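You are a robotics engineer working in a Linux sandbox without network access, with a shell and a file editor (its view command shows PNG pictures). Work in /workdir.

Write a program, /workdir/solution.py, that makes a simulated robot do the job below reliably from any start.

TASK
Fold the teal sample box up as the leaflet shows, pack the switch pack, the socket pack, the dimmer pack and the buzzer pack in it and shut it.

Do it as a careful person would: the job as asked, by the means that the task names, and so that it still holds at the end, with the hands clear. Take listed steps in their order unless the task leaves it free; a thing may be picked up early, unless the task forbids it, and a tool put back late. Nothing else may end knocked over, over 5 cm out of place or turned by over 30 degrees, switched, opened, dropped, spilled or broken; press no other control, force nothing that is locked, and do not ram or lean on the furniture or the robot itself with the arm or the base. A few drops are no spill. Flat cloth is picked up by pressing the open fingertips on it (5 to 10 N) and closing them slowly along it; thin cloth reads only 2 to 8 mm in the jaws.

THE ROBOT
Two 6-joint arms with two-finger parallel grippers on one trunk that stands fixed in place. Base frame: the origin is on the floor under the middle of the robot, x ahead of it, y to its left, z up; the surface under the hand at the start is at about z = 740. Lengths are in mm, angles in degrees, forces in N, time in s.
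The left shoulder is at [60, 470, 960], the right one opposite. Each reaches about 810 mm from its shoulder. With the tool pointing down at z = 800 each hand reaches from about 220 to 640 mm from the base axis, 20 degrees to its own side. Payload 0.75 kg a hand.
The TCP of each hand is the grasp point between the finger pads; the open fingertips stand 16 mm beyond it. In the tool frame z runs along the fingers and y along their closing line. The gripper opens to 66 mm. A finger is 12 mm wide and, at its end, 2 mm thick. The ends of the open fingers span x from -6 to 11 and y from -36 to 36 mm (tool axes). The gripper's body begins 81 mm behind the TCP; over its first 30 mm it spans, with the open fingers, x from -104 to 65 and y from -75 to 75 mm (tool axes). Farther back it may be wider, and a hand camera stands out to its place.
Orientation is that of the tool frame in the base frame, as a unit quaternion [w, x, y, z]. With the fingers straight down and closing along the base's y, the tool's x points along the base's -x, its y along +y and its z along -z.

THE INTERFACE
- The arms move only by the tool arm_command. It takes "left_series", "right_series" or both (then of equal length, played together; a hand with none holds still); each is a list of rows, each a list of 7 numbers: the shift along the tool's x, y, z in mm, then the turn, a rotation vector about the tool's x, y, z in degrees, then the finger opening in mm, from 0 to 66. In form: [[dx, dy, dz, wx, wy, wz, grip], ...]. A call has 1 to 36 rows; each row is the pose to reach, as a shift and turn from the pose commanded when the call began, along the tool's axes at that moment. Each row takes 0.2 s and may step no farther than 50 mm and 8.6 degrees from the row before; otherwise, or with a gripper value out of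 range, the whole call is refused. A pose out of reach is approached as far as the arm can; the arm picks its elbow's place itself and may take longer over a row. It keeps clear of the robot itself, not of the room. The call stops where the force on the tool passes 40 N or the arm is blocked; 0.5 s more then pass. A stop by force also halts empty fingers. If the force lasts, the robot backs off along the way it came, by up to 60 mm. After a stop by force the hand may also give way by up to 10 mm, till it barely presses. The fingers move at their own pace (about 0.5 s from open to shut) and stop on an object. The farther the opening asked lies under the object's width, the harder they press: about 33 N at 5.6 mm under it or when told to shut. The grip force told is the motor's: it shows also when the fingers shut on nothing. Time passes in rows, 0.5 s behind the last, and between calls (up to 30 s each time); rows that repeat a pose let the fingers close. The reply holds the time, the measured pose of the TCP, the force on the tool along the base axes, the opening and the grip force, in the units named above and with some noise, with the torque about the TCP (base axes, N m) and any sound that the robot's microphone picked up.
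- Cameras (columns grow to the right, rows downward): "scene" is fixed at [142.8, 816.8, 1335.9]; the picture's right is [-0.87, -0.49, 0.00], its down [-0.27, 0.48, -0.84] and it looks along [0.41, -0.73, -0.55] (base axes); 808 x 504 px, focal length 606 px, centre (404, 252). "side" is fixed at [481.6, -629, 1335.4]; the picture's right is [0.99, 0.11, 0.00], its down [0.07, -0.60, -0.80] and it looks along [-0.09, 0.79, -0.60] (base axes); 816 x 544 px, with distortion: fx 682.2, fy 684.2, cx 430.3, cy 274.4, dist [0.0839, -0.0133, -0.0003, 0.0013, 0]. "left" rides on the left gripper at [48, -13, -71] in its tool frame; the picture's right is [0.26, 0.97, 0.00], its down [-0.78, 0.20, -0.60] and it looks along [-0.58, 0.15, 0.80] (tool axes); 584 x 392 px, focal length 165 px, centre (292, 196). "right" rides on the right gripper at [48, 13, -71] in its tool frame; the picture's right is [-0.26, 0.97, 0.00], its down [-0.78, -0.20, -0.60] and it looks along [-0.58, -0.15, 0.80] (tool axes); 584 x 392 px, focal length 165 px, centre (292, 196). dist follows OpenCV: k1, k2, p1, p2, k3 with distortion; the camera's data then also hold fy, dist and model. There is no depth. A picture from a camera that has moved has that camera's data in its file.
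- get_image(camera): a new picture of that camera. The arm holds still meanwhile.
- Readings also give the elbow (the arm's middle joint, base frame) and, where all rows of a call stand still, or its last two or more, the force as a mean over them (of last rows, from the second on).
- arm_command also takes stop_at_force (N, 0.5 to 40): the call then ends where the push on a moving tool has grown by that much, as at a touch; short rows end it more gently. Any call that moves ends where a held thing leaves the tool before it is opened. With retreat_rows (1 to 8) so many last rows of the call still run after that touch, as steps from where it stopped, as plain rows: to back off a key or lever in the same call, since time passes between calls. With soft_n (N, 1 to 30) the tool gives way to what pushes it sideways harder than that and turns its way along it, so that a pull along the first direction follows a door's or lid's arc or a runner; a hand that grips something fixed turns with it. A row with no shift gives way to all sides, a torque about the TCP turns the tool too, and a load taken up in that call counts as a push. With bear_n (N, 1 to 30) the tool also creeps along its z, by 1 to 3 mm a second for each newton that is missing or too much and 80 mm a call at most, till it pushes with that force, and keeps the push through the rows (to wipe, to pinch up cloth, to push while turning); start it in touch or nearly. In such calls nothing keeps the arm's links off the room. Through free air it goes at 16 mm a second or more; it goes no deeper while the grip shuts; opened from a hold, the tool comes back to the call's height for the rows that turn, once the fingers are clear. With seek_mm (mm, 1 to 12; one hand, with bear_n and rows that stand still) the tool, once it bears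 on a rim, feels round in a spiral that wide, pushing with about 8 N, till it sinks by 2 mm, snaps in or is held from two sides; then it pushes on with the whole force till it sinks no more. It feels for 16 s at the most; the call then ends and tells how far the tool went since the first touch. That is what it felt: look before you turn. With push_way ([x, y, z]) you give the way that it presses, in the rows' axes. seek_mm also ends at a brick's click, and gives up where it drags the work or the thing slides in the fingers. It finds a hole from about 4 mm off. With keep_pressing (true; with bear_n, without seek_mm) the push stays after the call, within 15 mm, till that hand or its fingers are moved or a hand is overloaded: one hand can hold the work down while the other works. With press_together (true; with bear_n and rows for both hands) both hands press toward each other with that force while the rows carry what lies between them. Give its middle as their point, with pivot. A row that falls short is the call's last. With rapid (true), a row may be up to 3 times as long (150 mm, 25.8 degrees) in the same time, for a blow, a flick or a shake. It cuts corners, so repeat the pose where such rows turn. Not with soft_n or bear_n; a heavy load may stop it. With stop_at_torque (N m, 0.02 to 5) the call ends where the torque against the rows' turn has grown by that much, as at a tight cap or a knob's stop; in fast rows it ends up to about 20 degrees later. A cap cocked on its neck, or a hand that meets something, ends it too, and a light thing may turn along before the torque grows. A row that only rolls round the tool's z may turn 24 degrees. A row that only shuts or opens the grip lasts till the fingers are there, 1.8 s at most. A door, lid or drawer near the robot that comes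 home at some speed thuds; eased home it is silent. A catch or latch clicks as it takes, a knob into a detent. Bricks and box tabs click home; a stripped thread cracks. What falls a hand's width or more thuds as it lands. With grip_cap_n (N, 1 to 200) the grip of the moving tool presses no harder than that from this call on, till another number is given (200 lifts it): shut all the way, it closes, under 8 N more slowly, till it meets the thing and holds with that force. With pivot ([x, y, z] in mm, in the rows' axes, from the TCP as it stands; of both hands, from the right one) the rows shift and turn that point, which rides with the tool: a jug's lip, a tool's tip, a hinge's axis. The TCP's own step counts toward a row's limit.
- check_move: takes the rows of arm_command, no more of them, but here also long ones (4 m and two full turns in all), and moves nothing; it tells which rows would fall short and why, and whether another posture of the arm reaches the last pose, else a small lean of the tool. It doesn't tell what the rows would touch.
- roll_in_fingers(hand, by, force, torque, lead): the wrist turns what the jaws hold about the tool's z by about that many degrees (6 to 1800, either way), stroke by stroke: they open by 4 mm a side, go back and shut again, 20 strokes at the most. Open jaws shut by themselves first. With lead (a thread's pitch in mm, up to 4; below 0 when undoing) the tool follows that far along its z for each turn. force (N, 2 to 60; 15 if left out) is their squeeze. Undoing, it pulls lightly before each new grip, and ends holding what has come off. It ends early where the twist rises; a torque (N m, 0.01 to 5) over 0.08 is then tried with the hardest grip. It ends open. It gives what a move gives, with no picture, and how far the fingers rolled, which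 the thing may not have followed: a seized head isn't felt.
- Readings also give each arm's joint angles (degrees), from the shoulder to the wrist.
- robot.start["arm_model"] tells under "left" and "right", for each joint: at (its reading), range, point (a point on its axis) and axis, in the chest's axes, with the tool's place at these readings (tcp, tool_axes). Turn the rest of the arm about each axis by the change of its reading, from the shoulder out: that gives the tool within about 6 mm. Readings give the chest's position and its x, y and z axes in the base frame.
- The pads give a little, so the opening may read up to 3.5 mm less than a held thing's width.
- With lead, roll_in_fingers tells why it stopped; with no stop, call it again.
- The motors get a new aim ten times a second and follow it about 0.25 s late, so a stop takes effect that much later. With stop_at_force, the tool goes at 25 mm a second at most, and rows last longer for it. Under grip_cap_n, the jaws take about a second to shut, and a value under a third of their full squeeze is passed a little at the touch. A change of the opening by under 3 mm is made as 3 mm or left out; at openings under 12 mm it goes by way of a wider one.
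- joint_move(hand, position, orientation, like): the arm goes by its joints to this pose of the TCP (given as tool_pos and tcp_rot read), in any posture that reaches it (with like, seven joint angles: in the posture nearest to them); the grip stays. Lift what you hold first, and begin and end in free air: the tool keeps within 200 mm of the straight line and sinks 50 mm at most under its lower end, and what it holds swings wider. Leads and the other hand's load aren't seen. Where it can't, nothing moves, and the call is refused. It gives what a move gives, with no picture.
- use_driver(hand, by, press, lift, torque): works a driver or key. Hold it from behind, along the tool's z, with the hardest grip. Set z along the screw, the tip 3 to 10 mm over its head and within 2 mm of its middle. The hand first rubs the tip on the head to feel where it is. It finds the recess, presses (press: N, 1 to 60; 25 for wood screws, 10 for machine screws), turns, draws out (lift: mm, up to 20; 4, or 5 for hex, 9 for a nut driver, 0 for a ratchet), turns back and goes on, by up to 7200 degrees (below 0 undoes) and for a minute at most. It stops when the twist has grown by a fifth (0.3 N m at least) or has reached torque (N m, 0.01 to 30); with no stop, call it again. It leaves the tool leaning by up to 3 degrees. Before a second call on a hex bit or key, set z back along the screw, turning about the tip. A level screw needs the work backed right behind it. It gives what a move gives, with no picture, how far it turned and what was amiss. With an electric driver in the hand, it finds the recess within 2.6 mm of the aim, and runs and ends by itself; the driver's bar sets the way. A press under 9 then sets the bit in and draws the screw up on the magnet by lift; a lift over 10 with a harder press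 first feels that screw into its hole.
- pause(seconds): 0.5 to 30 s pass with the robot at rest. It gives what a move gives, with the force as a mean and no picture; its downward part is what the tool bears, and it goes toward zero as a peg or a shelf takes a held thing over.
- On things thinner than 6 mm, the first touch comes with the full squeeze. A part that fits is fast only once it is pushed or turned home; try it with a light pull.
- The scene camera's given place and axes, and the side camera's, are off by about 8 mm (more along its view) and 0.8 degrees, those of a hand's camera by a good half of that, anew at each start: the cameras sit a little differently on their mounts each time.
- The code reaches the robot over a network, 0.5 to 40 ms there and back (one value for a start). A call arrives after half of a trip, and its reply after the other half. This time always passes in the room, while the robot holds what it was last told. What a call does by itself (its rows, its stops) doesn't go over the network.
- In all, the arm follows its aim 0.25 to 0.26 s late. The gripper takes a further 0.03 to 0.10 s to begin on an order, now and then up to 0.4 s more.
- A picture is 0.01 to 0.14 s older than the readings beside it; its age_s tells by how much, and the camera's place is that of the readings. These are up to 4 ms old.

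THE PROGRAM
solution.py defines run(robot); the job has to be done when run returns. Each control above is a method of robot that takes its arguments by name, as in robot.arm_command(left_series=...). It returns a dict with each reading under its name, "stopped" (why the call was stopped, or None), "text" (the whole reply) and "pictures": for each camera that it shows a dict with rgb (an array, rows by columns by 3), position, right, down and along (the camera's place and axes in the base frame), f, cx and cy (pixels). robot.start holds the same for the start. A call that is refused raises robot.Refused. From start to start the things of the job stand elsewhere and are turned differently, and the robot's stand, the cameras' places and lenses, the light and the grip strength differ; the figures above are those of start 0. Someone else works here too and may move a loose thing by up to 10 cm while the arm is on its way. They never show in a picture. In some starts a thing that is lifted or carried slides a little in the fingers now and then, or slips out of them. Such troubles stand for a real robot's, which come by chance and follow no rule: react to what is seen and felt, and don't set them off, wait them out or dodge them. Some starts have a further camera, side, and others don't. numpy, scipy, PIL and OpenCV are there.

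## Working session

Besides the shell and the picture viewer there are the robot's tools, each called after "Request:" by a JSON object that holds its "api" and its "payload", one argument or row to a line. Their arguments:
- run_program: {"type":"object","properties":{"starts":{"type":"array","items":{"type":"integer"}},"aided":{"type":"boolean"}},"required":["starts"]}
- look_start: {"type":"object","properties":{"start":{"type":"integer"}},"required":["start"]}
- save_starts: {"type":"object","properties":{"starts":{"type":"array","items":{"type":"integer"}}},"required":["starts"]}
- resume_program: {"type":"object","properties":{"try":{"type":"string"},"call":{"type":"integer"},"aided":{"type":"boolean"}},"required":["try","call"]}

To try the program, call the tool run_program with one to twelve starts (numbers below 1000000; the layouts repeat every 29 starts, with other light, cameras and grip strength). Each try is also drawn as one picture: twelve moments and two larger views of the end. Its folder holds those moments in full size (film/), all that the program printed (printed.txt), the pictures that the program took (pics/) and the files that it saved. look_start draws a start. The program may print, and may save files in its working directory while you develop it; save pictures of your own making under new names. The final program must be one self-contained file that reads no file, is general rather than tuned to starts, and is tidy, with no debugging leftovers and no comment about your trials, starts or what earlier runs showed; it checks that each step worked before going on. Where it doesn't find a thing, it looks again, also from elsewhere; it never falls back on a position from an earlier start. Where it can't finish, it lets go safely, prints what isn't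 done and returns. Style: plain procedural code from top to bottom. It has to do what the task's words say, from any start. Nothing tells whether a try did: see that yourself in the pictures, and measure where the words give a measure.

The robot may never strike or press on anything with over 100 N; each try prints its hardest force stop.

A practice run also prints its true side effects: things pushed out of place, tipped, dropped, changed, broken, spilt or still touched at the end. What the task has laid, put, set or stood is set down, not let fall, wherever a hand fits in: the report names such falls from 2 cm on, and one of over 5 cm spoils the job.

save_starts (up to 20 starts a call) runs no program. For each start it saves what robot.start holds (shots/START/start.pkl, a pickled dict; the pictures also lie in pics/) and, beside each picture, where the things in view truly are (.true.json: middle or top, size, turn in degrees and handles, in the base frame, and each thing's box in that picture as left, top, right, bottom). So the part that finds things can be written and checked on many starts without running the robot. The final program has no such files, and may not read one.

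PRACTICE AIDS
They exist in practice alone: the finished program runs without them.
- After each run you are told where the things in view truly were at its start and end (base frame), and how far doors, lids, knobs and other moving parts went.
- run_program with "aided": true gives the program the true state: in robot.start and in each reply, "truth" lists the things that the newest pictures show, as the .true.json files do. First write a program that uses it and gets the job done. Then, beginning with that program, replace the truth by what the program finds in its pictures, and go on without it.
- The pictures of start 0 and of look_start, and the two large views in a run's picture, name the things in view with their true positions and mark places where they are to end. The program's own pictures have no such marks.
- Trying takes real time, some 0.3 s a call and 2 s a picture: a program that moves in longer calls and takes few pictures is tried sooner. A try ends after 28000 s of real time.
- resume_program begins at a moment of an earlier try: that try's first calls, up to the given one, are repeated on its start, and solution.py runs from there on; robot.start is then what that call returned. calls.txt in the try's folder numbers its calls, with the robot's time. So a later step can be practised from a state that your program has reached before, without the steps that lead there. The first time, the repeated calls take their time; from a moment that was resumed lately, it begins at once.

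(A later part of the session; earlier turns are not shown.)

Request:
{"api": "run_program", "payload": {
  "starts": [1244,1246,1231,1243,1221,1241,1227,1226,1235,1219,1229,1242]
}}

```text
start 1244: the program ran to its end; ended at 1325 s after 840 calls; force stops 0; side effects: none; picture: runs/088_start1244/film.png
truly, at the start (base frame, mm): teal sample box middle [510.0, 190.0, 741.0], turned -4.0 degrees; switch pack middle [366.0, -48.0, 755.0], turned 116.0 degrees; teal sample box inside top [510.0, 191.0, 743.0], turned -4.0 degrees; socket pack middle [613.0, -98.0, 755.0], turned -72.0 degrees; dimmer pack middle [457.0, -281.0, 755.0], turned 162.0 degrees; buzzer pack middle [557.0, -176.0, 755.0], turned -8.0 degrees; teal sample box left side middle [401.0, 197.0, 741.0], turned to -0.0 degrees (shut 90.0, open 0.0); teal sample box left front ear middle [395.0, 102.0, 741.0], turned to -0.0 degrees (shut 90.0, open 0.0); teal sample box left back ear middle [407.0, 290.0, 741.0], turned to 0.0 degrees (shut 90.0, open 0.0); teal sample box front wall middle [504.0, 96.0, 741.0], turned to -0.0 degrees (shut 90.0, open 0.0); teal sample box back wall middle [516.0, 284.0, 741.0], turned to -0.0 degrees (shut 90.0, open 0.0); teal sample box wall top middle [502.0, 67.0, 741.0], turned to -0.0 degrees (shut 90.0, open 0.0); teal sample box left lid wing middle [423.0, 382.0, 741.0], turned to 0.0 degrees (shut 90.0, open 0.0); teal sample box inner wall middle [500.0, 39.0, 741.0], turned to -0.0 degrees (shut 90.0, open 0.0); teal sample box lid middle [521.0, 373.0, 741.0], turned to -0.0 degrees (shut 90.0, open 0.0); teal sample box right side middle [619.0, 183.0, 741.0], turned to -0.0 degrees (shut 90.0, open 0.0)
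truly, at the end (base frame, mm): teal sample box middle [424.0, 100.0, 741.0], turned -4.0 degrees; switch pack middle [388.0, 83.0, 758.0], turned 177.0 degrees; teal sample box inside top [425.0, 102.0, 743.0], turned -4.0 degrees; socket pack middle [390.0, 138.0, 758.0], turned -3.0 degrees; dimmer pack middle [456.0, 80.0, 758.0], turned 176.0 degrees; buzzer pack middle [460.0, 132.0, 758.0], turned -4.0 degrees; teal sample box left back ear middle [372.0, 170.0, 767.0], turned to 89.6 degrees (shut 90.0, open 0.0); teal sample box back wall middle [429.0, 169.0, 767.0], turned to 89.8 degrees (shut 90.0, open 0.0); teal sample box left lid wing middle [347.0, 108.0, 770.0], turned to 93.9 degrees (shut 90.0, open 0.0); teal sample box left side middle [340.0, 106.0, 767.0], turned to 89.4 degrees (shut 90.0, open 0.0); teal sample box lid middle [425.0, 106.0, 789.0], turned to 92.5 degrees (shut 90.0, open 0.0); teal sample box right back ear middle [485.0, 163.0, 767.0], turned to 89.6 degrees (shut 90.0, open 0.0); teal sample box right lid wing middle [502.0, 99.0, 770.0], turned to 95.8 degrees (shut 90.0, open 0.0); teal sample box wall top middle [420.0, 34.0, 792.0], turned to 88.4 degrees (shut 90.0, open 0.0); teal sample box right side middle [509.0, 95.0, 767.0], turned to 89.4 degrees (shut 90.0, open 0.0); teal sample box lid flap middle [421.0, 42.0, 766.0], turned to 87.6 degrees (shut 90.0, open 0.0)
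truly, parts that move: teal sample box left side turns from 90 (shut) to 0 (open) degrees: -0 at the start, -0 to 140.9 on the way, 89.4 at the end; teal sample box left front ear turns from 90 (shut) to 0 (open) degrees: -0 at the start, -12 to 153.6 on the way, 89.6 at the end; teal sample box left back ear turns from 90 (shut) to 0 (open) degrees: 0 at the start, -12 to 158.4 on the way, 89.6 at the end; teal sample box front wall turns from 90 (shut) to 0 (open) degrees: -0 at the start, -11.7 to 90.7 on the way, 89.4 at the end; teal sample box back wall turns from 90 (shut) to 0 (open) degrees: -0 at the start, -1.5 to 90.6 on the way, 89.8 at the end; teal sample box wall top turns from 90 (shut) to 0 (open) degrees: -0 at the start, -0.2 to 89.8 on the way, 88.4 at the end; teal sample box left lid wing turns from 90 (shut) to 0 (open) degrees: 0 at the start, 0 to 172 on the way, 93.9 at the end; teal sample box inner wall turns from 90 (shut) to 0 (open) degrees: -0 at the start, -0 to 125.9 on the way, 90.8 at the end
Trouble: the left back ear does not stay in.

start 1246: the program ran to its end; ended at 1274 s after 794 calls; force stops 1, the hardest at 40 N; side effects: none; picture: runs/088_start1246/film.png
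truly, at the start (base frame, mm): teal sample box middle [268.0, 348.0, 741.0], turned 33.0 degrees; switch pack middle [439.0, -90.0, 755.0], turned 27.0 degrees; teal sample box inside top [267.0, 350.0, 743.0], turned 33.0 degrees; socket pack middle [281.0, 77.0, 755.0], turned 102.0 degrees; dimmer pack middle [451.0, 100.0, 755.0], turned -33.0 degrees; buzzer pack middle [533.0, 56.0, 755.0], turned -78.0 degrees; leaflet middle [454.0, 534.0, 873.0], turned -53.0 degrees; teal sample box right front ear middle [412.0, 329.0, 741.0], turned to -0.0 degrees (shut 90.0, open 0.0); teal sample box right side middle [360.0, 408.0, 741.0], turned to -0.0 degrees (shut 90.0, open 0.0); teal sample box right back ear middle [308.0, 486.0, 741.0], turned to 0.0 degrees (shut 90.0, open 0.0); teal sample box front wall middle [320.0, 269.0, 741.0], turned to -0.0 degrees (shut 90.0, open 0.0); teal sample box wall top middle [336.0, 246.0, 741.0], turned to -0.0 degrees (shut 90.0, open 0.0); teal sample box inner wall middle [351.0, 222.0, 741.0], turned to -0.0 degrees (shut 90.0, open 0.0); teal sample box left front ear middle [229.0, 209.0, 741.0], turned to -0.0 degrees (shut 90.0, open 0.0); teal sample box back wall middle [216.0, 427.0, 741.0], turned to -0.0 degrees (shut 90.0, open 0.0); marker pen middle [706.0, 352.0, 749.0], turned 39.0 degrees
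truly, at the end (base frame, mm): teal sample box middle [342.0, 6.0, 741.0], turned -16.0 degrees; switch pack middle [387.0, 25.0, 758.0], turned -18.0 degrees; teal sample box inside top [343.0, 7.0, 743.0], turned -16.0 degrees; socket pack middle [301.0, -2.0, 758.0], turned 163.0 degrees; dimmer pack middle [319.0, 51.0, 758.0], turned -16.0 degrees; buzzer pack middle [368.0, -23.0, 758.0], turned -17.0 degrees; leaflet middle [454.0, 534.0, 873.0], turned -53.0 degrees; teal sample box left back ear middle [307.0, 85.0, 767.0], turned to 89.6 degrees (shut 90.0, open 0.0); teal sample box wall top middle [324.0, -58.0, 792.0], turned to 89.3 degrees (shut 90.0, open 0.0); teal sample box back wall middle [361.0, 72.0, 767.0], turned to 89.8 degrees (shut 90.0, open 0.0); teal sample box right front ear middle [377.0, -73.0, 767.0], turned to 89.6 degrees (shut 90.0, open 0.0); teal sample box front wall middle [323.0, -61.0, 767.0], turned to 89.4 degrees (shut 90.0, open 0.0); teal sample box inner wall middle [325.0, -54.0, 767.0], turned to 89.8 degrees (shut 90.0, open 0.0); teal sample box lid flap middle [326.0, -50.0, 764.0], turned to 86.9 degrees (shut 90.0, open 0.0); teal sample box left front ear middle [271.0, -42.0, 767.0], turned to 89.6 degrees (shut 90.0, open 0.0); teal sample box right back ear middle [414.0, 53.0, 767.0], turned to 89.6 degrees (shut 90.0, open 0.0)
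truly, parts that move: teal sample box right front ear turns from 90 (shut) to 0 (open) degrees: -0 at the start, -16.9 to 151.5 on the way, 89.6 at the end; teal sample box right side turns from 90 (shut) to 0 (open) degrees: -0 at the start, -0 to 142.5 on the way, 89.5 at the end; teal sample box right back ear turns from 90 (shut) to 0 (open) degrees: 0 at the start, -16.9 to 157.1 on the way, 89.6 at the end; teal sample box front wall turns from 90 (shut) to 0 (open) degrees: -0 at the start, -5.8 to 90.6 on the way, 89.4 at the end; teal sample box wall top turns from 90 (shut) to 0 (open) degrees: -0 at the start, -0.2 to 90.5 on the way, 89.3 at the end; teal sample box inner wall turns from 90 (shut) to 0 (open) degrees: -0 at the start, -0 to 122.5 on the way, 89.8 at the end; teal sample box left front ear turns from 90 (shut) to 0 (open) degrees: -0 at the start, -12 to 154.4 on the way, 89.6 at the end; teal sample box back wall turns from 90 (shut) to 0 (open) degrees: -0 at the start, -2.9 to 90.6 on the way, 89.8 at the end

start 1231: the program ran to its end; ended at 1324 s after 844 calls; force stops 1, the hardest at 40 N; side effects: none; picture: runs/088_start1231/film.png
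truly, at the start (base frame, mm): teal sample box middle [321.0, 156.0, 741.0], turned 18.0 degrees; switch pack middle [470.0, -73.0, 755.0], turned 93.0 degrees; teal sample box inside top [320.0, 158.0, 743.0], turned 18.0 degrees; socket pack middle [594.0, 129.0, 755.0], turned 79.0 degrees; dimmer pack middle [521.0, 12.0, 755.0], turned -125.0 degrees; buzzer pack middle [675.0, -152.0, 755.0], turned -156.0 degrees; teal sample box back wall middle [291.0, 246.0, 741.0], turned to -0.0 degrees (shut 90.0, open 0.0); teal sample box right back ear middle [395.0, 280.0, 741.0], turned to 0.0 degrees (shut 90.0, open 0.0); teal sample box right side middle [424.0, 191.0, 741.0], turned to -0.0 degrees (shut 90.0, open 0.0); teal sample box right lid wing middle [355.0, 364.0, 741.0], turned to 0.0 degrees (shut 90.0, open 0.0); teal sample box lid middle [263.0, 330.0, 741.0], turned to -0.0 degrees (shut 90.0, open 0.0); teal sample box inner wall middle [368.0, 14.0, 741.0], turned to 0.0 degrees (shut 90.0, open 0.0); teal sample box front wall middle [350.0, 67.0, 741.0], turned to -0.0 degrees (shut 90.0, open 0.0); teal sample box right front ear middle [454.0, 101.0, 741.0], turned to -0.0 degrees (shut 90.0, open 0.0); teal sample box wall top middle [359.0, 40.0, 741.0], turned to -0.0 degrees (shut 90.0, open 0.0); teal sample box left back ear middle [188.0, 211.0, 741.0], turned to 0.0 degrees (shut 90.0, open 0.0)
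truly, at the end (base frame, mm): teal sample box middle [427.0, 23.0, 741.0], turned 16.0 degrees; switch pack middle [394.0, -4.0, 758.0], turned 15.0 degrees; teal sample box inside top [426.0, 25.0, 743.0], turned 16.0 degrees; socket pack middle [451.0, 67.0, 758.0], turned 15.0 degrees; dimmer pack middle [383.0, 45.0, 758.0], turned 15.0 degrees; buzzer pack middle [463.0, 13.0, 758.0], turned -165.0 degrees; leaflet middle [504.0, 434.0, 873.0], turned -61.0 degrees; teal sample box back wall middle [408.0, 89.0, 767.0], turned to 90.0 degrees (shut 90.0, open 0.0); teal sample box left back ear middle [355.0, 71.0, 767.0], turned to 89.6 degrees (shut 90.0, open 0.0); teal sample box right back ear middle [463.0, 101.0, 767.0], turned to 89.6 degrees (shut 90.0, open 0.0); teal sample box left front ear middle [391.0, -55.0, 767.0], turned to 89.6 degrees (shut 90.0, open 0.0); teal sample box wall top middle [444.0, -41.0, 792.0], turned to 86.0 degrees (shut 90.0, open 0.0); teal sample box lid middle [425.0, 28.0, 788.0], turned to 93.0 degrees (shut 90.0, open 0.0); teal sample box front wall middle [445.0, -44.0, 767.0], turned to 89.4 degrees (shut 90.0, open 0.0); teal sample box inner wall middle [443.0, -37.0, 767.0], turned to 93.1 degrees (shut 90.0, open 0.0); teal sample box left lid wing middle [350.0, 5.0, 769.0], turned to 91.5 degrees (shut 90.0, open 0.0)
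truly, parts that move: teal sample box back wall turns from 90 (shut) to 0 (open) degrees: -0 at the start, -4.8 to 90.6 on the way, 90 at the end; teal sample box right back ear turns from 90 (shut) to 0 (open) degrees: 0 at the start, -12 to 157.8 on the way, 89.6 at the end; teal sample box right side turns from 90 (shut) to 0 (open) degrees: -0 at the start, -0 to 140.4 on the way, 89.5 at the end; teal sample box right lid wing turns from 90 (shut) to 0 (open) degrees: 0 at the start, 0 to 172 on the way, 96.4 at the end; teal sample box lid turns from 90 (shut) to 0 (open) degrees: -0 at the start, -0.3 to 93 on the way, 93 at the end; teal sample box inner wall turns from 90 (shut) to 0 (open) degrees: 0 at the start, 0 to 123.6 on the way, 93.1 at the end; teal sample box front wall turns from 90 (shut) to 0 (open) degrees: -0 at the start, -6.9 to 91.2 on the way, 89.4 at the end; teal sample box right front ear turns from 90 (shut) to 0 (open) degrees: -0 at the start, -11.8 to 155.8 on the way, 89.6 at the end

start 1243: the program ran to its end; ended at 1278 s after 842 calls; force stops 4, the hardest at 41 N; side effects: none; picture: runs/088_start1243/film.png
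truly, at the start (base frame, mm): teal sample box middle [345.0, 157.0, 741.0], turned 48.0 degrees; switch pack middle [575.0, -242.0, 755.0], turned -52.0 degrees; teal sample box inside top [344.0, 158.0, 743.0], turned 48.0 degrees; socket pack middle [451.0, -154.0, 755.0], turned 45.0 degrees; dimmer pack middle [622.0, -74.0, 755.0], turned -81.0 degrees; buzzer pack middle [622.0, 56.0, 755.0], turned 130.0 degrees; teal sample box left side middle [272.0, 76.0, 741.0], turned to -0.0 degrees (shut 90.0, open 0.0); teal sample box front wall middle [415.0, 94.0, 741.0], turned to -0.0 degrees (shut 90.0, open 0.0); teal sample box left front ear middle [343.0, 13.0, 741.0], turned to -0.0 degrees (shut 90.0, open 0.0); teal sample box wall top middle [436.0, 75.0, 741.0], turned to -0.0 degrees (shut 90.0, open 0.0); teal sample box back wall middle [275.0, 220.0, 741.0], turned to -0.0 degrees (shut 90.0, open 0.0); teal sample box left back ear middle [203.0, 139.0, 741.0], turned to 0.0 degrees (shut 90.0, open 0.0); teal sample box inner wall middle [457.0, 57.0, 741.0], turned to -0.0 degrees (shut 90.0, open 0.0); teal sample box right side middle [418.0, 239.0, 741.0], turned to -0.0 degrees (shut 90.0, open 0.0); teal sample box right front ear middle [489.0, 175.0, 741.0], turned to -0.0 degrees (shut 90.0, open 0.0); teal sample box right back ear middle [348.0, 301.0, 741.0], turned to 0.0 degrees (shut 90.0, open 0.0)
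truly, at the end (base frame, mm): teal sample box middle [331.0, 3.0, 741.0], turned 2.0 degrees; switch pack middle [296.0, -23.0, 758.0], turned 3.0 degrees; teal sample box inside top [331.0, 4.0, 743.0], turned 2.0 degrees; socket pack middle [362.0, -19.0, 758.0], turned 0.0 degrees; dimmer pack middle [291.0, 32.0, 758.0], turned 3.0 degrees; buzzer pack middle [361.0, 38.0, 758.0], turned 2.0 degrees; leaflet middle [531.0, 371.0, 873.0], turned -40.0 degrees; teal sample box wall top middle [333.0, -63.0, 792.0], turned to 87.3 degrees (shut 90.0, open 0.0); teal sample box back wall middle [328.0, 72.0, 767.0], turned to 89.9 degrees (shut 90.0, open 0.0); teal sample box front wall middle [333.0, -67.0, 767.0], turned to 89.4 degrees (shut 90.0, open 0.0); teal sample box left front ear middle [278.0, -65.0, 767.0], turned to 89.6 degrees (shut 90.0, open 0.0); teal sample box left back ear middle [272.0, 66.0, 767.0], turned to 89.6 degrees (shut 90.0, open 0.0); teal sample box inner wall middle [333.0, -60.0, 767.0], turned to 91.9 degrees (shut 90.0, open 0.0); teal sample box right back ear middle [384.0, 71.0, 767.0], turned to 89.6 degrees (shut 90.0, open 0.0); teal sample box lid flap middle [333.0, -56.0, 764.0], turned to 87.1 degrees (shut 90.0, open 0.0); teal sample box right front ear middle [388.0, -61.0, 767.0], turned to 89.6 degrees (shut 90.0, open 0.0)
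truly, parts that move: teal sample box left side turns from 90 (shut) to 0 (open) degrees: -0 at the start, -0 to 140.8 on the way, 89.5 at the end; teal sample box front wall turns from 90 (shut) to 0 (open) degrees: -0 at the start, -6.9 to 91.1 on the way, 89.4 at the end; teal sample box left front ear turns from 90 (shut) to 0 (open) degrees: -0 at the start, -13.2 to 153.8 on the way, 89.6 at the end; teal sample box wall top turns from 90 (shut) to 0 (open) degrees: -0 at the start, -0.2 to 90.6 on the way, 87.3 at the end; teal sample box back wall turns from 90 (shut) to 0 (open) degrees: -0 at the start, -6.3 to 90.6 on the way, 89.9 at the end; teal sample box left back ear turns from 90 (shut) to 0 (open) degrees: 0 at the start, -13.2 to 158.3 on the way, 89.6 at the end; teal sample box inner wall turns from 90 (shut) to 0 (open) degrees: -0 at the start, -0 to 129.4 on the way, 91.9 at the end; teal sample box right side turns from 90 (shut) to 0 (open) degrees: -0 at the start, -0 to 142.1 on the way, 89.5 at the end

start 1221: the program ran to its end; ended at 1273 s after 771 calls; force stops 3, the hardest at 40 N; side effects: none; picture: runs/088_start1221/film.png
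truly, at the start (base frame, mm): teal sample box middle [336.0, 114.0, 741.0], turned 71.0 degrees; switch pack middle [441.0, -99.0, 755.0], turned -171.0 degrees; teal sample box inside top [335.0, 115.0, 743.0], turned 71.0 degrees; socket pack middle [588.0, -69.0, 755.0], turned -77.0 degrees; dimmer pack middle [621.0, -182.0, 755.0], turned 55.0 degrees; buzzer pack middle [629.0, 58.0, 755.0], turned 75.0 degrees; teal sample box front wall middle [426.0, 84.0, 741.0], turned to -0.0 degrees (shut 90.0, open 0.0); teal sample box wall top middle [453.0, 75.0, 741.0], turned to -0.0 degrees (shut 90.0, open 0.0); teal sample box right front ear middle [461.0, 187.0, 741.0], turned to -0.0 degrees (shut 90.0, open 0.0); teal sample box right side middle [371.0, 218.0, 741.0], turned to -0.0 degrees (shut 90.0, open 0.0); teal sample box inner wall middle [479.0, 66.0, 741.0], turned to -0.0 degrees (shut 90.0, open 0.0); teal sample box left front ear middle [391.0, -20.0, 741.0], turned to -0.0 degrees (shut 90.0, open 0.0); teal sample box back wall middle [247.0, 144.0, 741.0], turned to -0.0 degrees (shut 90.0, open 0.0); teal sample box left side middle [301.0, 11.0, 741.0], turned to -0.0 degrees (shut 90.0, open 0.0); teal sample box right back ear middle [282.0, 247.0, 741.0], turned to 0.0 degrees (shut 90.0, open 0.0); leaflet middle [526.0, 352.0, 873.0], turned -36.0 degrees
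truly, at the end (base frame, mm): teal sample box middle [372.0, -45.0, 741.0], turned 1.0 degrees; switch pack middle [336.0, -69.0, 758.0], turned -180.0 degrees; teal sample box inside top [372.0, -43.0, 743.0], turned 1.0 degrees; socket pack middle [332.0, -20.0, 758.0], turned 1.0 degrees; dimmer pack middle [405.0, -65.0, 758.0], turned 1.0 degrees; buzzer pack middle [403.0, -9.0, 758.0], turned 1.0 degrees; leaflet middle [526.0, 352.0, 873.0], turned -36.0 degrees; teal sample box wall top middle [373.0, -111.0, 792.0], turned to 87.5 degrees (shut 90.0, open 0.0); teal sample box left front ear middle [318.0, -111.0, 767.0], turned to 89.6 degrees (shut 90.0, open 0.0); teal sample box front wall middle [373.0, -114.0, 767.0], turned to 89.4 degrees (shut 90.0, open 0.0); teal sample box inner wall middle [373.0, -107.0, 767.0], turned to 91.6 degrees (shut 90.0, open 0.0); teal sample box right front ear middle [427.0, -110.0, 767.0], turned to 89.6 degrees (shut 90.0, open 0.0); teal sample box left side middle [288.0, -46.0, 767.0], turned to 89.5 degrees (shut 90.0, open 0.0); teal sample box lid middle [372.0, -40.0, 788.0], turned to 93.0 degrees (shut 90.0, open 0.0); teal sample box left lid wing middle [294.0, -43.0, 769.0], turned to 93.5 degrees (shut 90.0, open 0.0); teal sample box left back ear middle [315.0, 20.0, 767.0], turned to 89.6 degrees (shut 90.0, open 0.0)
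truly, parts that move: teal sample box front wall turns from 90 (shut) to 0 (open) degrees: -0 at the start, -8.4 to 90.8 on the way, 89.4 at the end; teal sample box wall top turns from 90 (shut) to 0 (open) degrees: -0 at the start, -0.2 to 90.6 on the way, 87.5 at the end; teal sample box right front ear turns from 90 (shut) to 0 (open) degrees: -0 at the start, -10 to 149.4 on the way, 89.6 at the end; teal sample box right side turns from 90 (shut) to 0 (open) degrees: -0 at the start, -0 to 139.8 on the way, 89.5 at the end; teal sample box inner wall turns from 90 (shut) to 0 (open) degrees: -0 at the start, -0 to 121.7 on the way, 91.6 at the end; teal sample box left front ear turns from 90 (shut) to 0 (open) degrees: -0 at the start, -16.1 to 148.5 on the way, 89.6 at the end; teal sample box back wall turns from 90 (shut) to 0 (open) degrees: -0 at the start, -9.3 to 90.6 on the way, 90 at the end; teal sample box left side turns from 90 (shut) to 0 (open) degrees: -0 at the start, -0 to 142.5 on the way, 89.5 at the end

start 1241: the program ran to its end; ended at 1216 s after 807 calls; force stops 5, the hardest at 40 N; side effects: none; picture: runs/088_start1241/film.png
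truly, at the start (base frame, mm): teal sample box middle [444.0, 230.0, 741.0], turned -27.0 degrees; switch pack middle [374.0, -64.0, 755.0], turned -113.0 degrees; teal sample box inside top [445.0, 231.0, 743.0], turned -27.0 degrees; socket pack middle [371.0, -225.0, 755.0], turned -79.0 degrees; dimmer pack middle [532.0, 7.0, 755.0], turned -112.0 degrees; buzzer pack middle [552.0, -121.0, 755.0], turned 151.0 degrees; teal sample box back wall middle [488.0, 314.0, 741.0], turned to -0.0 degrees (shut 90.0, open 0.0); teal sample box left side middle [347.0, 280.0, 741.0], turned to -0.0 degrees (shut 90.0, open 0.0); teal sample box left back ear middle [391.0, 363.0, 741.0], turned to 0.0 degrees (shut 90.0, open 0.0); teal sample box front wall middle [401.0, 146.0, 741.0], turned to -0.0 degrees (shut 90.0, open 0.0); teal sample box right side middle [541.0, 180.0, 741.0], turned to -0.0 degrees (shut 90.0, open 0.0); teal sample box right back ear middle [584.0, 263.0, 741.0], turned to 0.0 degrees (shut 90.0, open 0.0); teal sample box lid middle [529.0, 393.0, 741.0], turned to -0.0 degrees (shut 90.0, open 0.0); teal sample box left front ear middle [304.0, 196.0, 741.0], turned to -0.0 degrees (shut 90.0, open 0.0); teal sample box wall top middle [388.0, 121.0, 741.0], turned to -0.0 degrees (shut 90.0, open 0.0); teal sample box left lid wing middle [443.0, 441.0, 741.0], turned to 0.0 degrees (shut 90.0, open 0.0)
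truly, at the end (base frame, mm): teal sample box middle [437.0, 156.0, 741.0], turned 18.0 degrees; switch pack middle [410.0, 129.0, 758.0], turned -162.0 degrees; teal sample box inside top [436.0, 158.0, 743.0], turned 18.0 degrees; socket pack middle [459.0, 205.0, 758.0], turned 18.0 degrees; dimmer pack middle [394.0, 179.0, 758.0], turned -163.0 degrees; buzzer pack middle [475.0, 153.0, 758.0], turned -164.0 degrees; teal sample box left back ear middle [363.0, 202.0, 767.0], turned to 89.6 degrees (shut 90.0, open 0.0); teal sample box back wall middle [416.0, 222.0, 767.0], turned to 90.0 degrees (shut 90.0, open 0.0); teal sample box right back ear middle [470.0, 236.0, 767.0], turned to 89.6 degrees (shut 90.0, open 0.0); teal sample box lid middle [435.0, 161.0, 790.0], turned to 91.7 degrees (shut 90.0, open 0.0); teal sample box left lid wing middle [361.0, 134.0, 771.0], turned to 90.9 degrees (shut 90.0, open 0.0); teal sample box left side middle [357.0, 130.0, 767.0], turned to 89.3 degrees (shut 90.0, open 0.0); teal sample box right lid wing middle [509.0, 182.0, 771.0], turned to 97.9 degrees (shut 90.0, open 0.0); teal sample box right side middle [517.0, 182.0, 767.0], turned to 89.3 degrees (shut 90.0, open 0.0); teal sample box wall top middle [457.0, 93.0, 792.0], turned to 88.2 degrees (shut 90.0, open 0.0); teal sample box left front ear middle [405.0, 77.0, 767.0], turned to 89.6 degrees (shut 90.0, open 0.0)
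truly, parts that move: teal sample box back wall turns from 90 (shut) to 0 (open) degrees: -0 at the start, -0.9 to 90.6 on the way, 90 at the end; teal sample box left side turns from 90 (shut) to 0 (open) degrees: -0 at the start, -0 to 139.7 on the way, 89.3 at the end; teal sample box left back ear turns from 90 (shut) to 0 (open) degrees: 0 at the start, -9.5 to 160.1 on the way, 89.6 at the end; teal sample box front wall turns from 90 (shut) to 0 (open) degrees: -0 at the start, -3.7 to 90.9 on the way, 89.4 at the end; teal sample box right side turns from 90 (shut) to 0 (open) degrees: -0 at the start, -0 to 144.1 on the way, 89.3 at the end; teal sample box right back ear turns from 90 (shut) to 0 (open) degrees: 0 at the start, -19.4 to 158.4 on the way, 89.6 at the end; teal sample box lid turns from 90 (shut) to 0 (open) degrees: -0 at the start, -0.7 to 91.7 on the way, 91.7 at the end; teal sample box left front ear turns from 90 (shut) to 0 (open) degrees: -0 at the start, -9.5 to 149.1 on the way, 89.6 at the end

start 1227: the program ran to its end; ended at 1200 s after 784 calls; force stops 1, the hardest at 40 N; side effects: none; picture: runs/088_start1227/film.png
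truly, at the start (base frame, mm): teal sample box middle [494.0, 318.0, 741.0], turned 178.0 degrees; switch pack middle [457.0, -36.0, 755.0], turned -46.0 degrees; teal sample box inside top [494.0, 316.0, 743.0], turned 178.0 degrees; socket pack middle [640.0, -75.0, 755.0], turned 27.0 degrees; dimmer pack middle [367.0, -108.0, 755.0], turned -159.0 degrees; buzzer pack middle [349.0, -202.0, 755.0], turned -120.0 degrees; teal sample box right back ear middle [381.0, 229.0, 741.0], turned to 0.0 degrees (shut 90.0, open 0.0); teal sample box right side middle [385.0, 322.0, 741.0], turned to -0.0 degrees (shut 90.0, open 0.0); teal sample box right lid wing middle [388.0, 136.0, 741.0], turned to 0.0 degrees (shut 90.0, open 0.0); teal sample box back wall middle [490.0, 224.0, 741.0], turned to -0.0 degrees (shut 90.0, open 0.0); teal sample box lid middle [487.0, 135.0, 741.0], turned to -0.0 degrees (shut 90.0, open 0.0); teal sample box right front ear middle [389.0, 417.0, 741.0], turned to -0.0 degrees (shut 90.0, open 0.0); teal sample box lid flap middle [483.0, 50.0, 741.0], turned to 0.0 degrees (shut 90.0, open 0.0); teal sample box front wall middle [498.0, 412.0, 741.0], turned to -0.0 degrees (shut 90.0, open 0.0); teal sample box left back ear middle [599.0, 220.0, 741.0], turned to 0.0 degrees (shut 90.0, open 0.0); teal sample box left lid wing middle [585.0, 128.0, 741.0], turned to 0.0 degrees (shut 90.0, open 0.0)
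truly, at the end (base frame, mm): teal sample box middle [432.0, 151.0, 741.0], turned 16.0 degrees; switch pack middle [454.0, 196.0, 758.0], turned 17.0 degrees; teal sample box inside top [432.0, 152.0, 743.0], turned 16.0 degrees; socket pack middle [389.0, 177.0, 758.0], turned 16.0 degrees; dimmer pack middle [401.0, 131.0, 758.0], turned -162.0 degrees; buzzer pack middle [470.0, 143.0, 758.0], turned 15.0 degrees; teal sample box left back ear middle [360.0, 198.0, 767.0], turned to 89.6 degrees (shut 90.0, open 0.0); teal sample box back wall middle [413.0, 217.0, 767.0], turned to 90.0 degrees (shut 90.0, open 0.0); teal sample box right back ear middle [468.0, 230.0, 767.0], turned to 89.6 degrees (shut 90.0, open 0.0); teal sample box lid middle [431.0, 156.0, 789.0], turned to 92.4 degrees (shut 90.0, open 0.0); teal sample box left lid wing middle [357.0, 132.0, 770.0], turned to 95.8 degrees (shut 90.0, open 0.0); teal sample box left side middle [351.0, 127.0, 767.0], turned to 89.4 degrees (shut 90.0, open 0.0); teal sample box right lid wing middle [506.0, 175.0, 770.0], turned to 96.8 degrees (shut 90.0, open 0.0); teal sample box right side middle [513.0, 174.0, 767.0], turned to 89.4 degrees (shut 90.0, open 0.0); teal sample box wall top middle [451.0, 87.0, 792.0], turned to 88.6 degrees (shut 90.0, open 0.0); teal sample box left front ear middle [398.0, 72.0, 767.0], turned to 89.6 degrees (shut 90.0, open 0.0)
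truly, parts that move: teal sample box right back ear turns from 90 (shut) to 0 (open) degrees: 0 at the start, -13.3 to 157.3 on the way, 89.6 at the end; teal sample box right side turns from 90 (shut) to 0 (open) degrees: -0 at the start, -0 to 141.5 on the way, 89.4 at the end; teal sample box right lid wing turns from 90 (shut) to 0 (open) degrees: 0 at the start, 0 to 172 on the way, 96.8 at the end; teal sample box back wall turns from 90 (shut) to 0 (open) degrees: -0 at the start, -2.1 to 90.6 on the way, 90 at the end; teal sample box lid turns from 90 (shut) to 0 (open) degrees: -0 at the start, -0.3 to 92.4 on the way, 92.4 at the end; teal sample box right front ear turns from 90 (shut) to 0 (open) degrees: -0 at the start, -13.3 to 156.9 on the way, 89.6 at the end; teal sample box lid flap turns from 90 (shut) to 0 (open) degrees: 0 at the start, 0 to 118.2 on the way, 87.8 at the end; teal sample box front wall turns from 90 (shut) to 0 (open) degrees: -0 at the start, -11.2 to 90.6 on the way, 89.4 at the end

start 1226: the program ran to its end; ended at 1279 s after 818 calls; force stops 3, the hardest at 54 N; side effects: none; picture: runs/088_start1226/film.png
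truly, at the start (base frame, mm): teal sample box middle [431.0, 108.0, 741.0], turned -23.0 degrees; switch pack middle [339.0, -170.0, 755.0], turned -98.0 degrees; teal sample box inside top [431.0, 110.0, 743.0], turned -23.0 degrees; socket pack middle [478.0, -188.0, 755.0], turned -71.0 degrees; dimmer pack middle [412.0, -114.0, 755.0], turned 178.0 degrees; buzzer pack middle [600.0, -104.0, 755.0], turned -136.0 degrees; teal sample box left side middle [330.0, 151.0, 741.0], turned to -0.0 degrees (shut 90.0, open 0.0); teal sample box left front ear middle [293.0, 63.0, 741.0], turned to -0.0 degrees (shut 90.0, open 0.0); teal sample box front wall middle [394.0, 21.0, 741.0], turned to -0.0 degrees (shut 90.0, open 0.0); teal sample box wall top middle [383.0, -5.0, 741.0], turned to -0.0 degrees (shut 90.0, open 0.0); teal sample box inner wall middle [372.0, -30.0, 741.0], turned to -0.0 degrees (shut 90.0, open 0.0); teal sample box left back ear middle [367.0, 237.0, 741.0], turned to 0.0 degrees (shut 90.0, open 0.0); teal sample box back wall middle [467.0, 195.0, 741.0], turned to -0.0 degrees (shut 90.0, open 0.0); teal sample box right side middle [531.0, 66.0, 741.0], turned to -0.0 degrees (shut 90.0, open 0.0); teal sample box right front ear middle [494.0, -22.0, 741.0], turned to -0.0 degrees (shut 90.0, open 0.0); teal sample box right back ear middle [567.0, 152.0, 741.0], turned to 0.0 degrees (shut 90.0, open 0.0)
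truly, at the end (base frame, mm): teal sample box middle [374.0, 107.0, 741.0], turned -9.0 degrees; switch pack middle [345.0, 149.0, 758.0], turned 171.0 degrees; teal sample box inside top [374.0, 109.0, 743.0], turned -9.0 degrees; socket pack middle [411.0, 137.0, 758.0], turned -9.0 degrees; dimmer pack middle [334.0, 97.0, 758.0], turned 170.0 degrees; buzzer pack middle [405.0, 86.0, 758.0], turned -9.0 degrees; teal sample box left back ear middle [329.0, 181.0, 767.0], turned to 89.6 degrees (shut 90.0, open 0.0); teal sample box back wall middle [385.0, 176.0, 767.0], turned to 90.0 degrees (shut 90.0, open 0.0); teal sample box left lid wing middle [296.0, 123.0, 771.0], turned to 91.0 degrees (shut 90.0, open 0.0); teal sample box lid middle [374.0, 112.0, 789.0], turned to 91.8 degrees (shut 90.0, open 0.0); teal sample box left side middle [290.0, 121.0, 767.0], turned to 89.4 degrees (shut 90.0, open 0.0); teal sample box right back ear middle [440.0, 163.0, 767.0], turned to 89.6 degrees (shut 90.0, open 0.0); teal sample box right lid wing middle [450.0, 97.0, 771.0], turned to 97.1 degrees (shut 90.0, open 0.0); teal sample box wall top middle [363.0, 42.0, 792.0], turned to 88.4 degrees (shut 90.0, open 0.0); teal sample box left front ear middle [309.0, 51.0, 767.0], turned to 89.6 degrees (shut 90.0, open 0.0); teal sample box right side middle [457.0, 94.0, 767.0], turned to 89.4 degrees (shut 90.0, open 0.0)
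truly, parts that move: teal sample box left side turns from 90 (shut) to 0 (open) degrees: -0 at the start, -0 to 138.7 on the way, 89.4 at the end; teal sample box left front ear turns from 90 (shut) to 0 (open) degrees: -0 at the start, -7.9 to 153.1 on the way, 89.6 at the end; teal sample box front wall turns from 90 (shut) to 0 (open) degrees: -0 at the start, -2.5 to 91 on the way, 89.4 at the end; teal sample box wall top turns from 90 (shut) to 0 (open) degrees: -0 at the start, -0.2 to 89.3 on the way, 88.4 at the end; teal sample box inner wall turns from 90 (shut) to 0 (open) degrees: -0 at the start, -0 to 126.1 on the way, 90.7 at the end; teal sample box left back ear turns from 90 (shut) to 0 (open) degrees: 0 at the start, -7.9 to 158.1 on the way, 89.6 at the end; teal sample box back wall turns from 90 (shut) to 0 (open) degrees: -0 at the start, -1.7 to 90.6 on the way, 90 at the end; teal sample box right side turns from 90 (shut) to 0 (open) degrees: -0 at the start, -0 to 142.1 on the way, 89.4 at the end

start 1235: the program ran to its end; ended at 1148 s after 746 calls; force stops 1, the hardest at 40 N; side effects: none; picture: runs/088_start1235/film.png
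truly, at the start (base frame, mm): teal sample box middle [448.0, 244.0, 741.0], turned -8.0 degrees; switch pack middle [478.0, -88.0, 755.0], turned 8.0 degrees; teal sample box inside top [448.0, 245.0, 743.0], turned -8.0 degrees; socket pack middle [603.0, 29.0, 755.0], turned 90.0 degrees; dimmer pack middle [497.0, -204.0, 755.0], turned -105.0 degrees; buzzer pack middle [488.0, 3.0, 755.0], turned 158.0 degrees; teal sample box left side middle [340.0, 259.0, 741.0], turned to -0.0 degrees (shut 90.0, open 0.0); teal sample box back wall middle [461.0, 337.0, 741.0], turned to -0.0 degrees (shut 90.0, open 0.0); teal sample box left back ear middle [354.0, 352.0, 741.0], turned to 0.0 degrees (shut 90.0, open 0.0); teal sample box front wall middle [435.0, 150.0, 741.0], turned to -0.0 degrees (shut 90.0, open 0.0); teal sample box left front ear middle [327.0, 165.0, 741.0], turned to -0.0 degrees (shut 90.0, open 0.0); teal sample box wall top middle [431.0, 122.0, 741.0], turned to -0.0 degrees (shut 90.0, open 0.0); teal sample box right side middle [556.0, 228.0, 741.0], turned to -0.0 degrees (shut 90.0, open 0.0); teal sample box lid middle [474.0, 425.0, 741.0], turned to -0.0 degrees (shut 90.0, open 0.0); teal sample box left lid wing middle [377.0, 442.0, 741.0], turned to 0.0 degrees (shut 90.0, open 0.0); teal sample box right back ear middle [569.0, 321.0, 741.0], turned to 0.0 degrees (shut 90.0, open 0.0)
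truly, at the end (base frame, mm): teal sample box middle [386.0, 46.0, 741.0], turned -20.0 degrees; switch pack middle [342.0, 44.0, 758.0], turned -21.0 degrees; teal sample box inside top [386.0, 48.0, 743.0], turned -20.0 degrees; socket pack middle [437.0, 67.0, 758.0], turned -18.0 degrees; dimmer pack middle [406.0, 14.0, 758.0], turned -19.0 degrees; buzzer pack middle [366.0, 88.0, 758.0], turned 161.0 degrees; teal sample box left back ear middle [356.0, 127.0, 767.0], turned to 89.5 degrees (shut 90.0, open 0.0); teal sample box back wall middle [410.0, 111.0, 767.0], turned to 88.9 degrees (shut 90.0, open 0.0); teal sample box left lid wing middle [313.0, 77.0, 771.0], turned to 92.6 degrees (shut 90.0, open 0.0); teal sample box left side middle [307.0, 75.0, 767.0], turned to 89.4 degrees (shut 90.0, open 0.0); teal sample box lid middle [388.0, 51.0, 790.0], turned to 92.8 degrees (shut 90.0, open 0.0); teal sample box right back ear middle [461.0, 88.0, 767.0], turned to 89.5 degrees (shut 90.0, open 0.0); teal sample box wall top middle [363.0, -16.0, 792.0], turned to 88.2 degrees (shut 90.0, open 0.0); teal sample box right front ear middle [414.0, -35.0, 767.0], turned to 89.6 degrees (shut 90.0, open 0.0); teal sample box front wall middle [361.0, -19.0, 767.0], turned to 89.4 degrees (shut 90.0, open 0.0); teal sample box left front ear middle [311.0, 3.0, 767.0], turned to 89.6 degrees (shut 90.0, open 0.0)
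truly, parts that move: teal sample box left side turns from 90 (shut) to 0 (open) degrees: -0 at the start, -0 to 140.6 on the way, 89.4 at the end; teal sample box back wall turns from 90 (shut) to 0 (open) degrees: -0 at the start, -0.8 to 90.6 on the way, 88.9 at the end; teal sample box left back ear turns from 90 (shut) to 0 (open) degrees: 0 at the start, -11.4 to 158.8 on the way, 89.5 at the end; teal sample box front wall turns from 90 (shut) to 0 (open) degrees: -0 at the start, -9.7 to 90.6 on the way, 89.4 at the end; teal sample box left front ear turns from 90 (shut) to 0 (open) degrees: -0 at the start, -11.3 to 152.4 on the way, 89.6 at the end; teal sample box wall top turns from 90 (shut) to 0 (open) degrees: -0 at the start, -1.3 to 89.5 on the way, 88.2 at the end; teal sample box right side turns from 90 (shut) to 0 (open) degrees: -0 at the start, -0 to 141.9 on the way, 89.4 at the end; teal sample box lid turns from 90 (shut) to 0 (open) degrees: -0 at the start, -0.3 to 92.8 on the way, 92.8 at the end

start 1219: the program ran to its end; ended at 1289 s after 831 calls; force stops 3, the hardest at 40 N; side effects: none; picture: runs/088_start1219/film.png
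truly, at the start (base frame, mm): teal sample box middle [368.0, 171.0, 741.0], turned -19.0 degrees; switch pack middle [454.0, -152.0, 755.0], turned -85.0 degrees; teal sample box inside top [368.0, 172.0, 743.0], turned -19.0 degrees; socket pack middle [346.0, -218.0, 755.0], turned -96.0 degrees; dimmer pack middle [400.0, -311.0, 755.0], turned -65.0 degrees; buzzer pack middle [342.0, -131.0, 755.0], turned -145.0 degrees; teal sample box front wall middle [337.0, 82.0, 741.0], turned to -0.0 degrees (shut 90.0, open 0.0); teal sample box wall top middle [327.0, 55.0, 741.0], turned to -0.0 degrees (shut 90.0, open 0.0); teal sample box inner wall middle [318.0, 28.0, 741.0], turned to -0.0 degrees (shut 90.0, open 0.0); teal sample box right front ear middle [439.0, 45.0, 741.0], turned to -0.0 degrees (shut 90.0, open 0.0); teal sample box left front ear middle [233.0, 117.0, 741.0], turned to -0.0 degrees (shut 90.0, open 0.0); teal sample box right side middle [471.0, 134.0, 741.0], turned to -0.0 degrees (shut 90.0, open 0.0); teal sample box left side middle [265.0, 207.0, 741.0], turned to -0.0 degrees (shut 90.0, open 0.0); teal sample box back wall middle [399.0, 260.0, 741.0], turned to -0.0 degrees (shut 90.0, open 0.0); teal sample box right back ear middle [501.0, 223.0, 741.0], turned to 0.0 degrees (shut 90.0, open 0.0); teal sample box left back ear middle [296.0, 295.0, 741.0], turned to 0.0 degrees (shut 90.0, open 0.0)
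truly, at the end (base frame, mm): teal sample box middle [440.0, 170.0, 741.0], turned 14.0 degrees; switch pack middle [464.0, 213.0, 758.0], turned 13.0 degrees; teal sample box inside top [440.0, 171.0, 743.0], turned 14.0 degrees; socket pack middle [405.0, 146.0, 758.0], turned -168.0 degrees; dimmer pack middle [395.0, 196.0, 758.0], turned 12.0 degrees; buzzer pack middle [476.0, 160.0, 758.0], turned 15.0 degrees; teal sample box left back ear middle [370.0, 220.0, 767.0], turned to 89.5 degrees (shut 90.0, open 0.0); teal sample box back wall middle [423.0, 237.0, 767.0], turned to 89.2 degrees (shut 90.0, open 0.0); teal sample box lid middle [439.0, 175.0, 789.0], turned to 92.9 degrees (shut 90.0, open 0.0); teal sample box left lid wing middle [363.0, 153.0, 770.0], turned to 92.5 degrees (shut 90.0, open 0.0); teal sample box right back ear middle [479.0, 247.0, 767.0], turned to 89.5 degrees (shut 90.0, open 0.0); teal sample box left side middle [359.0, 149.0, 767.0], turned to 89.4 degrees (shut 90.0, open 0.0); teal sample box right lid wing middle [515.0, 192.0, 770.0], turned to 95.0 degrees (shut 90.0, open 0.0); teal sample box wall top middle [457.0, 106.0, 792.0], turned to 88.1 degrees (shut 90.0, open 0.0); teal sample box right side middle [522.0, 190.0, 767.0], turned to 89.4 degrees (shut 90.0, open 0.0); teal sample box left front ear middle [403.0, 92.0, 767.0], turned to 89.6 degrees (shut 90.0, open 0.0)
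truly, parts that move: teal sample box front wall turns from 90 (shut) to 0 (open) degrees: -0 at the start, -5.6 to 90.6 on the way, 89.4 at the end; teal sample box wall top turns from 90 (shut) to 0 (open) degrees: -0 at the start, -0.2 to 89.5 on the way, 88.1 at the end; teal sample box inner wall turns from 90 (shut) to 0 (open) degrees: -0 at the start, -0 to 126.4 on the way, 91 at the end; teal sample box right front ear turns from 90 (shut) to 0 (open) degrees: -0 at the start, -17.9 to 156.3 on the way, 89.6 at the end; teal sample box left front ear turns from 90 (shut) to 0 (open) degrees: -0 at the start, -10.2 to 149.7 on the way, 89.6 at the end; teal sample box right side turns from 90 (shut) to 0 (open) degrees: -0 at the start, -0 to 143.1 on the way, 89.4 at the end; teal sample box left side turns from 90 (shut) to 0 (open) degrees: -0 at the start, -0 to 139.5 on the way, 89.4 at the end; teal sample box back wall turns from 90 (shut) to 0 (open) degrees: -0 at the start, -0.8 to 90.6 on the way, 89.2 at the end

start 1229: the program ran to its end; ended at 1149 s after 763 calls; force stops 0; side effects: none; picture: runs/088_start1229/film.png
truly, at the start (base frame, mm): teal sample box middle [396.0, 187.0, 741.0], turned -44.0 degrees; switch pack middle [486.0, -136.0, 755.0], turned 11.0 degrees; teal sample box inside top [397.0, 188.0, 743.0], turned -44.0 degrees; socket pack middle [633.0, -119.0, 755.0], turned -146.0 degrees; dimmer pack middle [498.0, -38.0, 755.0], turned 129.0 degrees; buzzer pack middle [382.0, -122.0, 755.0], turned 162.0 degrees; teal sample box front wall middle [331.0, 119.0, 741.0], turned to -0.0 degrees (shut 90.0, open 0.0); teal sample box left front ear middle [251.0, 193.0, 741.0], turned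 to -0.0 degrees (shut 90.0, open 0.0); teal sample box wall top middle [311.0, 98.0, 741.0], turned to -0.0 degrees (shut 90.0, open 0.0); teal sample box left side middle [317.0, 262.0, 741.0], turned to -0.0 degrees (shut 90.0, open 0.0); teal sample box inner wall middle [292.0, 78.0, 741.0], turned to -0.0 degrees (shut 90.0, open 0.0); teal sample box right front ear middle [409.0, 43.0, 741.0], turned to -0.0 degrees (shut 90.0, open 0.0); teal sample box back wall middle [461.0, 255.0, 741.0], turned to -0.0 degrees (shut 90.0, open 0.0); teal sample box left back ear middle [382.0, 330.0, 741.0], turned to 0.0 degrees (shut 90.0, open 0.0); teal sample box right side middle [475.0, 111.0, 741.0], turned to -0.0 degrees (shut 90.0, open 0.0); teal sample box right back ear middle [539.0, 179.0, 741.0], turned to 0.0 degrees (shut 90.0, open 0.0)
truly, at the end (base frame, mm): teal sample box middle [385.0, 118.0, 741.0], turned -2.0 degrees; switch pack middle [347.0, 98.0, 758.0], turned -2.0 degrees; teal sample box inside top [385.0, 119.0, 743.0], turned -2.0 degrees; socket pack middle [421.0, 152.0, 758.0], turned -2.0 degrees; buzzer pack middle [416.0, 101.0, 758.0], turned 178.0 degrees; teal sample box left back ear middle [331.0, 185.0, 767.0], turned to 89.7 degrees (shut 90.0, open 0.0); teal sample box back wall middle [387.0, 187.0, 767.0], turned to 88.3 degrees (shut 90.0, open 0.0); teal sample box lid middle [385.0, 124.0, 789.0], turned to 94.1 degrees (shut 90.0, open 0.0); teal sample box left lid wing middle [307.0, 125.0, 770.0], turned to 95.3 degrees (shut 90.0, open 0.0); teal sample box right back ear middle [443.0, 182.0, 767.0], turned to 89.5 degrees (shut 90.0, open 0.0); teal sample box left side middle [301.0, 120.0, 767.0],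 turned to 89.5 degrees (shut 90.0, open 0.0); teal sample box right lid wing middle [462.0, 119.0, 770.0], turned to 96.1 degrees (shut 90.0, open 0.0); teal sample box right side middle [469.0, 115.0, 767.0], turned to 89.5 degrees (shut 90.0, open 0.0); teal sample box wall top middle [382.0, 52.0, 792.0], turned to 88.8 degrees (shut 90.0, open 0.0); teal sample box left front ear middle [327.0, 54.0, 767.0], turned to 89.6 degrees (shut 90.0, open 0.0); teal sample box lid flap middle [383.0, 60.0, 766.0], turned to 85.7 degrees (shut 90.0, open 0.0)
truly, parts that move: teal sample box front wall turns from 90 (shut) to 0 (open) degrees: -0 at the start, -10.4 to 91.2 on the way, 89.4 at the end; teal sample box left front ear turns from 90 (shut) to 0 (open) degrees: -0 at the start, -12.6 to 154.5 on the way, 89.6 at the end; teal sample box wall top turns from 90 (shut) to 0 (open) degrees: -0 at the start, -0.2 to 90.8 on the way, 88.8 at the end; teal sample box left side turns from 90 (shut) to 0 (open) degrees: -0 at the start, -0 to 140.9 on the way, 89.5 at the end; teal sample box inner wall turns from 90 (shut) to 0 (open) degrees: -0 at the start, -0 to 123.5 on the way, 90.4 at the end; teal sample box right front ear turns from 90 (shut) to 0 (open) degrees: -0 at the start, -14.2 to 156.3 on the way, 89.6 at the end; teal sample box back wall turns from 90 (shut) to 0 (open) degrees: -0 at the start, -1.5 to 90.8 on the way, 88.3 at the end; teal sample box left back ear turns from 90 (shut) to 0 (open) degrees: 0 at the start, -12.6 to 158.3 on the way, 89.7 at the end

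start 1242: the program ran to its end; ended at 1255 s after 792 calls; force stops 7, the hardest at 40 N; side effects: none; picture: runs/088_start1242/film.png
truly, at the start (base frame, mm): teal sample box middle [463.0, 141.0, 741.0], turned -16.0 degrees; switch pack middle [474.0, -118.0, 755.0], turned -156.0 degrees; teal sample box inside top [464.0, 143.0, 743.0], turned -16.0 degrees; socket pack middle [571.0, -191.0, 755.0], turned 66.0 degrees; dimmer pack middle [625.0, -110.0, 755.0], turned 161.0 degrees; buzzer pack middle [451.0, -264.0, 755.0], turned 24.0 degrees; teal sample box left front ear middle [332.0, 80.0, 741.0], turned to -0.0 degrees (shut 90.0, open 0.0); teal sample box left side middle [358.0, 172.0, 741.0], turned to -0.0 degrees (shut 90.0, open 0.0); teal sample box inner wall middle [421.0, -3.0, 741.0], turned to -0.0 degrees (shut 90.0, open 0.0); teal sample box front wall middle [437.0, 51.0, 741.0], turned to -0.0 degrees (shut 90.0, open 0.0); teal sample box wall top middle [429.0, 23.0, 741.0], turned to -0.0 degrees (shut 90.0, open 0.0); teal sample box left back ear middle [385.0, 262.0, 741.0], turned to 0.0 degrees (shut 90.0, open 0.0); teal sample box right front ear middle [541.0, 20.0, 741.0], turned to -0.0 degrees (shut 90.0, open 0.0); teal sample box back wall middle [489.0, 232.0, 741.0], turned to -0.0 degrees (shut 90.0, open 0.0); teal sample box left lid wing middle [421.0, 348.0, 741.0], turned to 0.0 degrees (shut 90.0, open 0.0); teal sample box right side middle [568.0, 111.0, 741.0], turned to -0.0 degrees (shut 90.0, open 0.0)
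truly, at the end (base frame, mm): teal sample box middle [431.0, 173.0, 741.0], turned 15.0 degrees; switch pack middle [401.0, 148.0, 758.0], turned -164.0 degrees; teal sample box inside top [430.0, 174.0, 743.0], turned 15.0 degrees; socket pack middle [457.0, 218.0, 758.0], turned -165.0 degrees; dimmer pack middle [386.0, 203.0, 758.0], turned -165.0 degrees; buzzer pack middle [467.0, 169.0, 758.0], turned 14.0 degrees; teal sample box left back ear middle [359.0, 221.0, 767.0], turned to 89.6 degrees (shut 90.0, open 0.0); teal sample box back wall middle [413.0, 239.0, 767.0], turned to 89.9 degrees (shut 90.0, open 0.0); teal sample box lid middle [430.0, 177.0, 789.0], turned to 92.8 degrees (shut 90.0, open 0.0); teal sample box right back ear middle [468.0, 251.0, 767.0], turned to 89.6 degrees (shut 90.0, open 0.0); teal sample box left lid wing middle [355.0, 155.0, 770.0], turned to 94.2 degrees (shut 90.0, open 0.0); teal sample box left side middle [350.0, 150.0, 767.0], turned to 89.5 degrees (shut 90.0, open 0.0); teal sample box right lid wing middle [504.0, 196.0, 770.0], turned to 97.7 degrees (shut 90.0, open 0.0); teal sample box wall top middle [448.0, 109.0, 792.0], turned to 89.7 degrees (shut 90.0, open 0.0); teal sample box right side middle [512.0, 195.0, 767.0], turned to 89.5 degrees (shut 90.0, open 0.0); teal sample box left front ear middle [395.0, 94.0, 767.0], turned to 89.6 degrees (shut 90.0, open 0.0)
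truly, parts that move: teal sample box left front ear turns from 90 (shut) to 0 (open) degrees: -0 at the start, -8.8 to 149.6 on the way, 89.6 at the end; teal sample box left side turns from 90 (shut) to 0 (open) degrees: -0 at the start, -0 to 138.8 on the way, 89.5 at the end; teal sample box inner wall turns from 90 (shut) to 0 (open) degrees: -0 at the start, -0 to 125.3 on the way, 89.4 at the end; teal sample box front wall turns from 90 (shut) to 0 (open) degrees: -0 at the start, -8.7 to 91.2 on the way, 89.4 at the end; teal sample box wall top turns from 90 (shut) to 0 (open) degrees: -0 at the start, -0.2 to 90.7 on the way, 89.7 at the end; teal sample box left back ear turns from 90 (shut) to 0 (open) degrees: 0 at the start, -9.1 to 158.5 on the way, 89.6 at the end; teal sample box right front ear turns from 90 (shut) to 0 (open) degrees: -0 at the start, -16.6 to 154.3 on the way, 89.6 at the end; teal sample box back wall turns from 90 (shut) to 0 (open) degrees: -0 at the start, -4 to 90.7 on the way, 89.9 at the end
```

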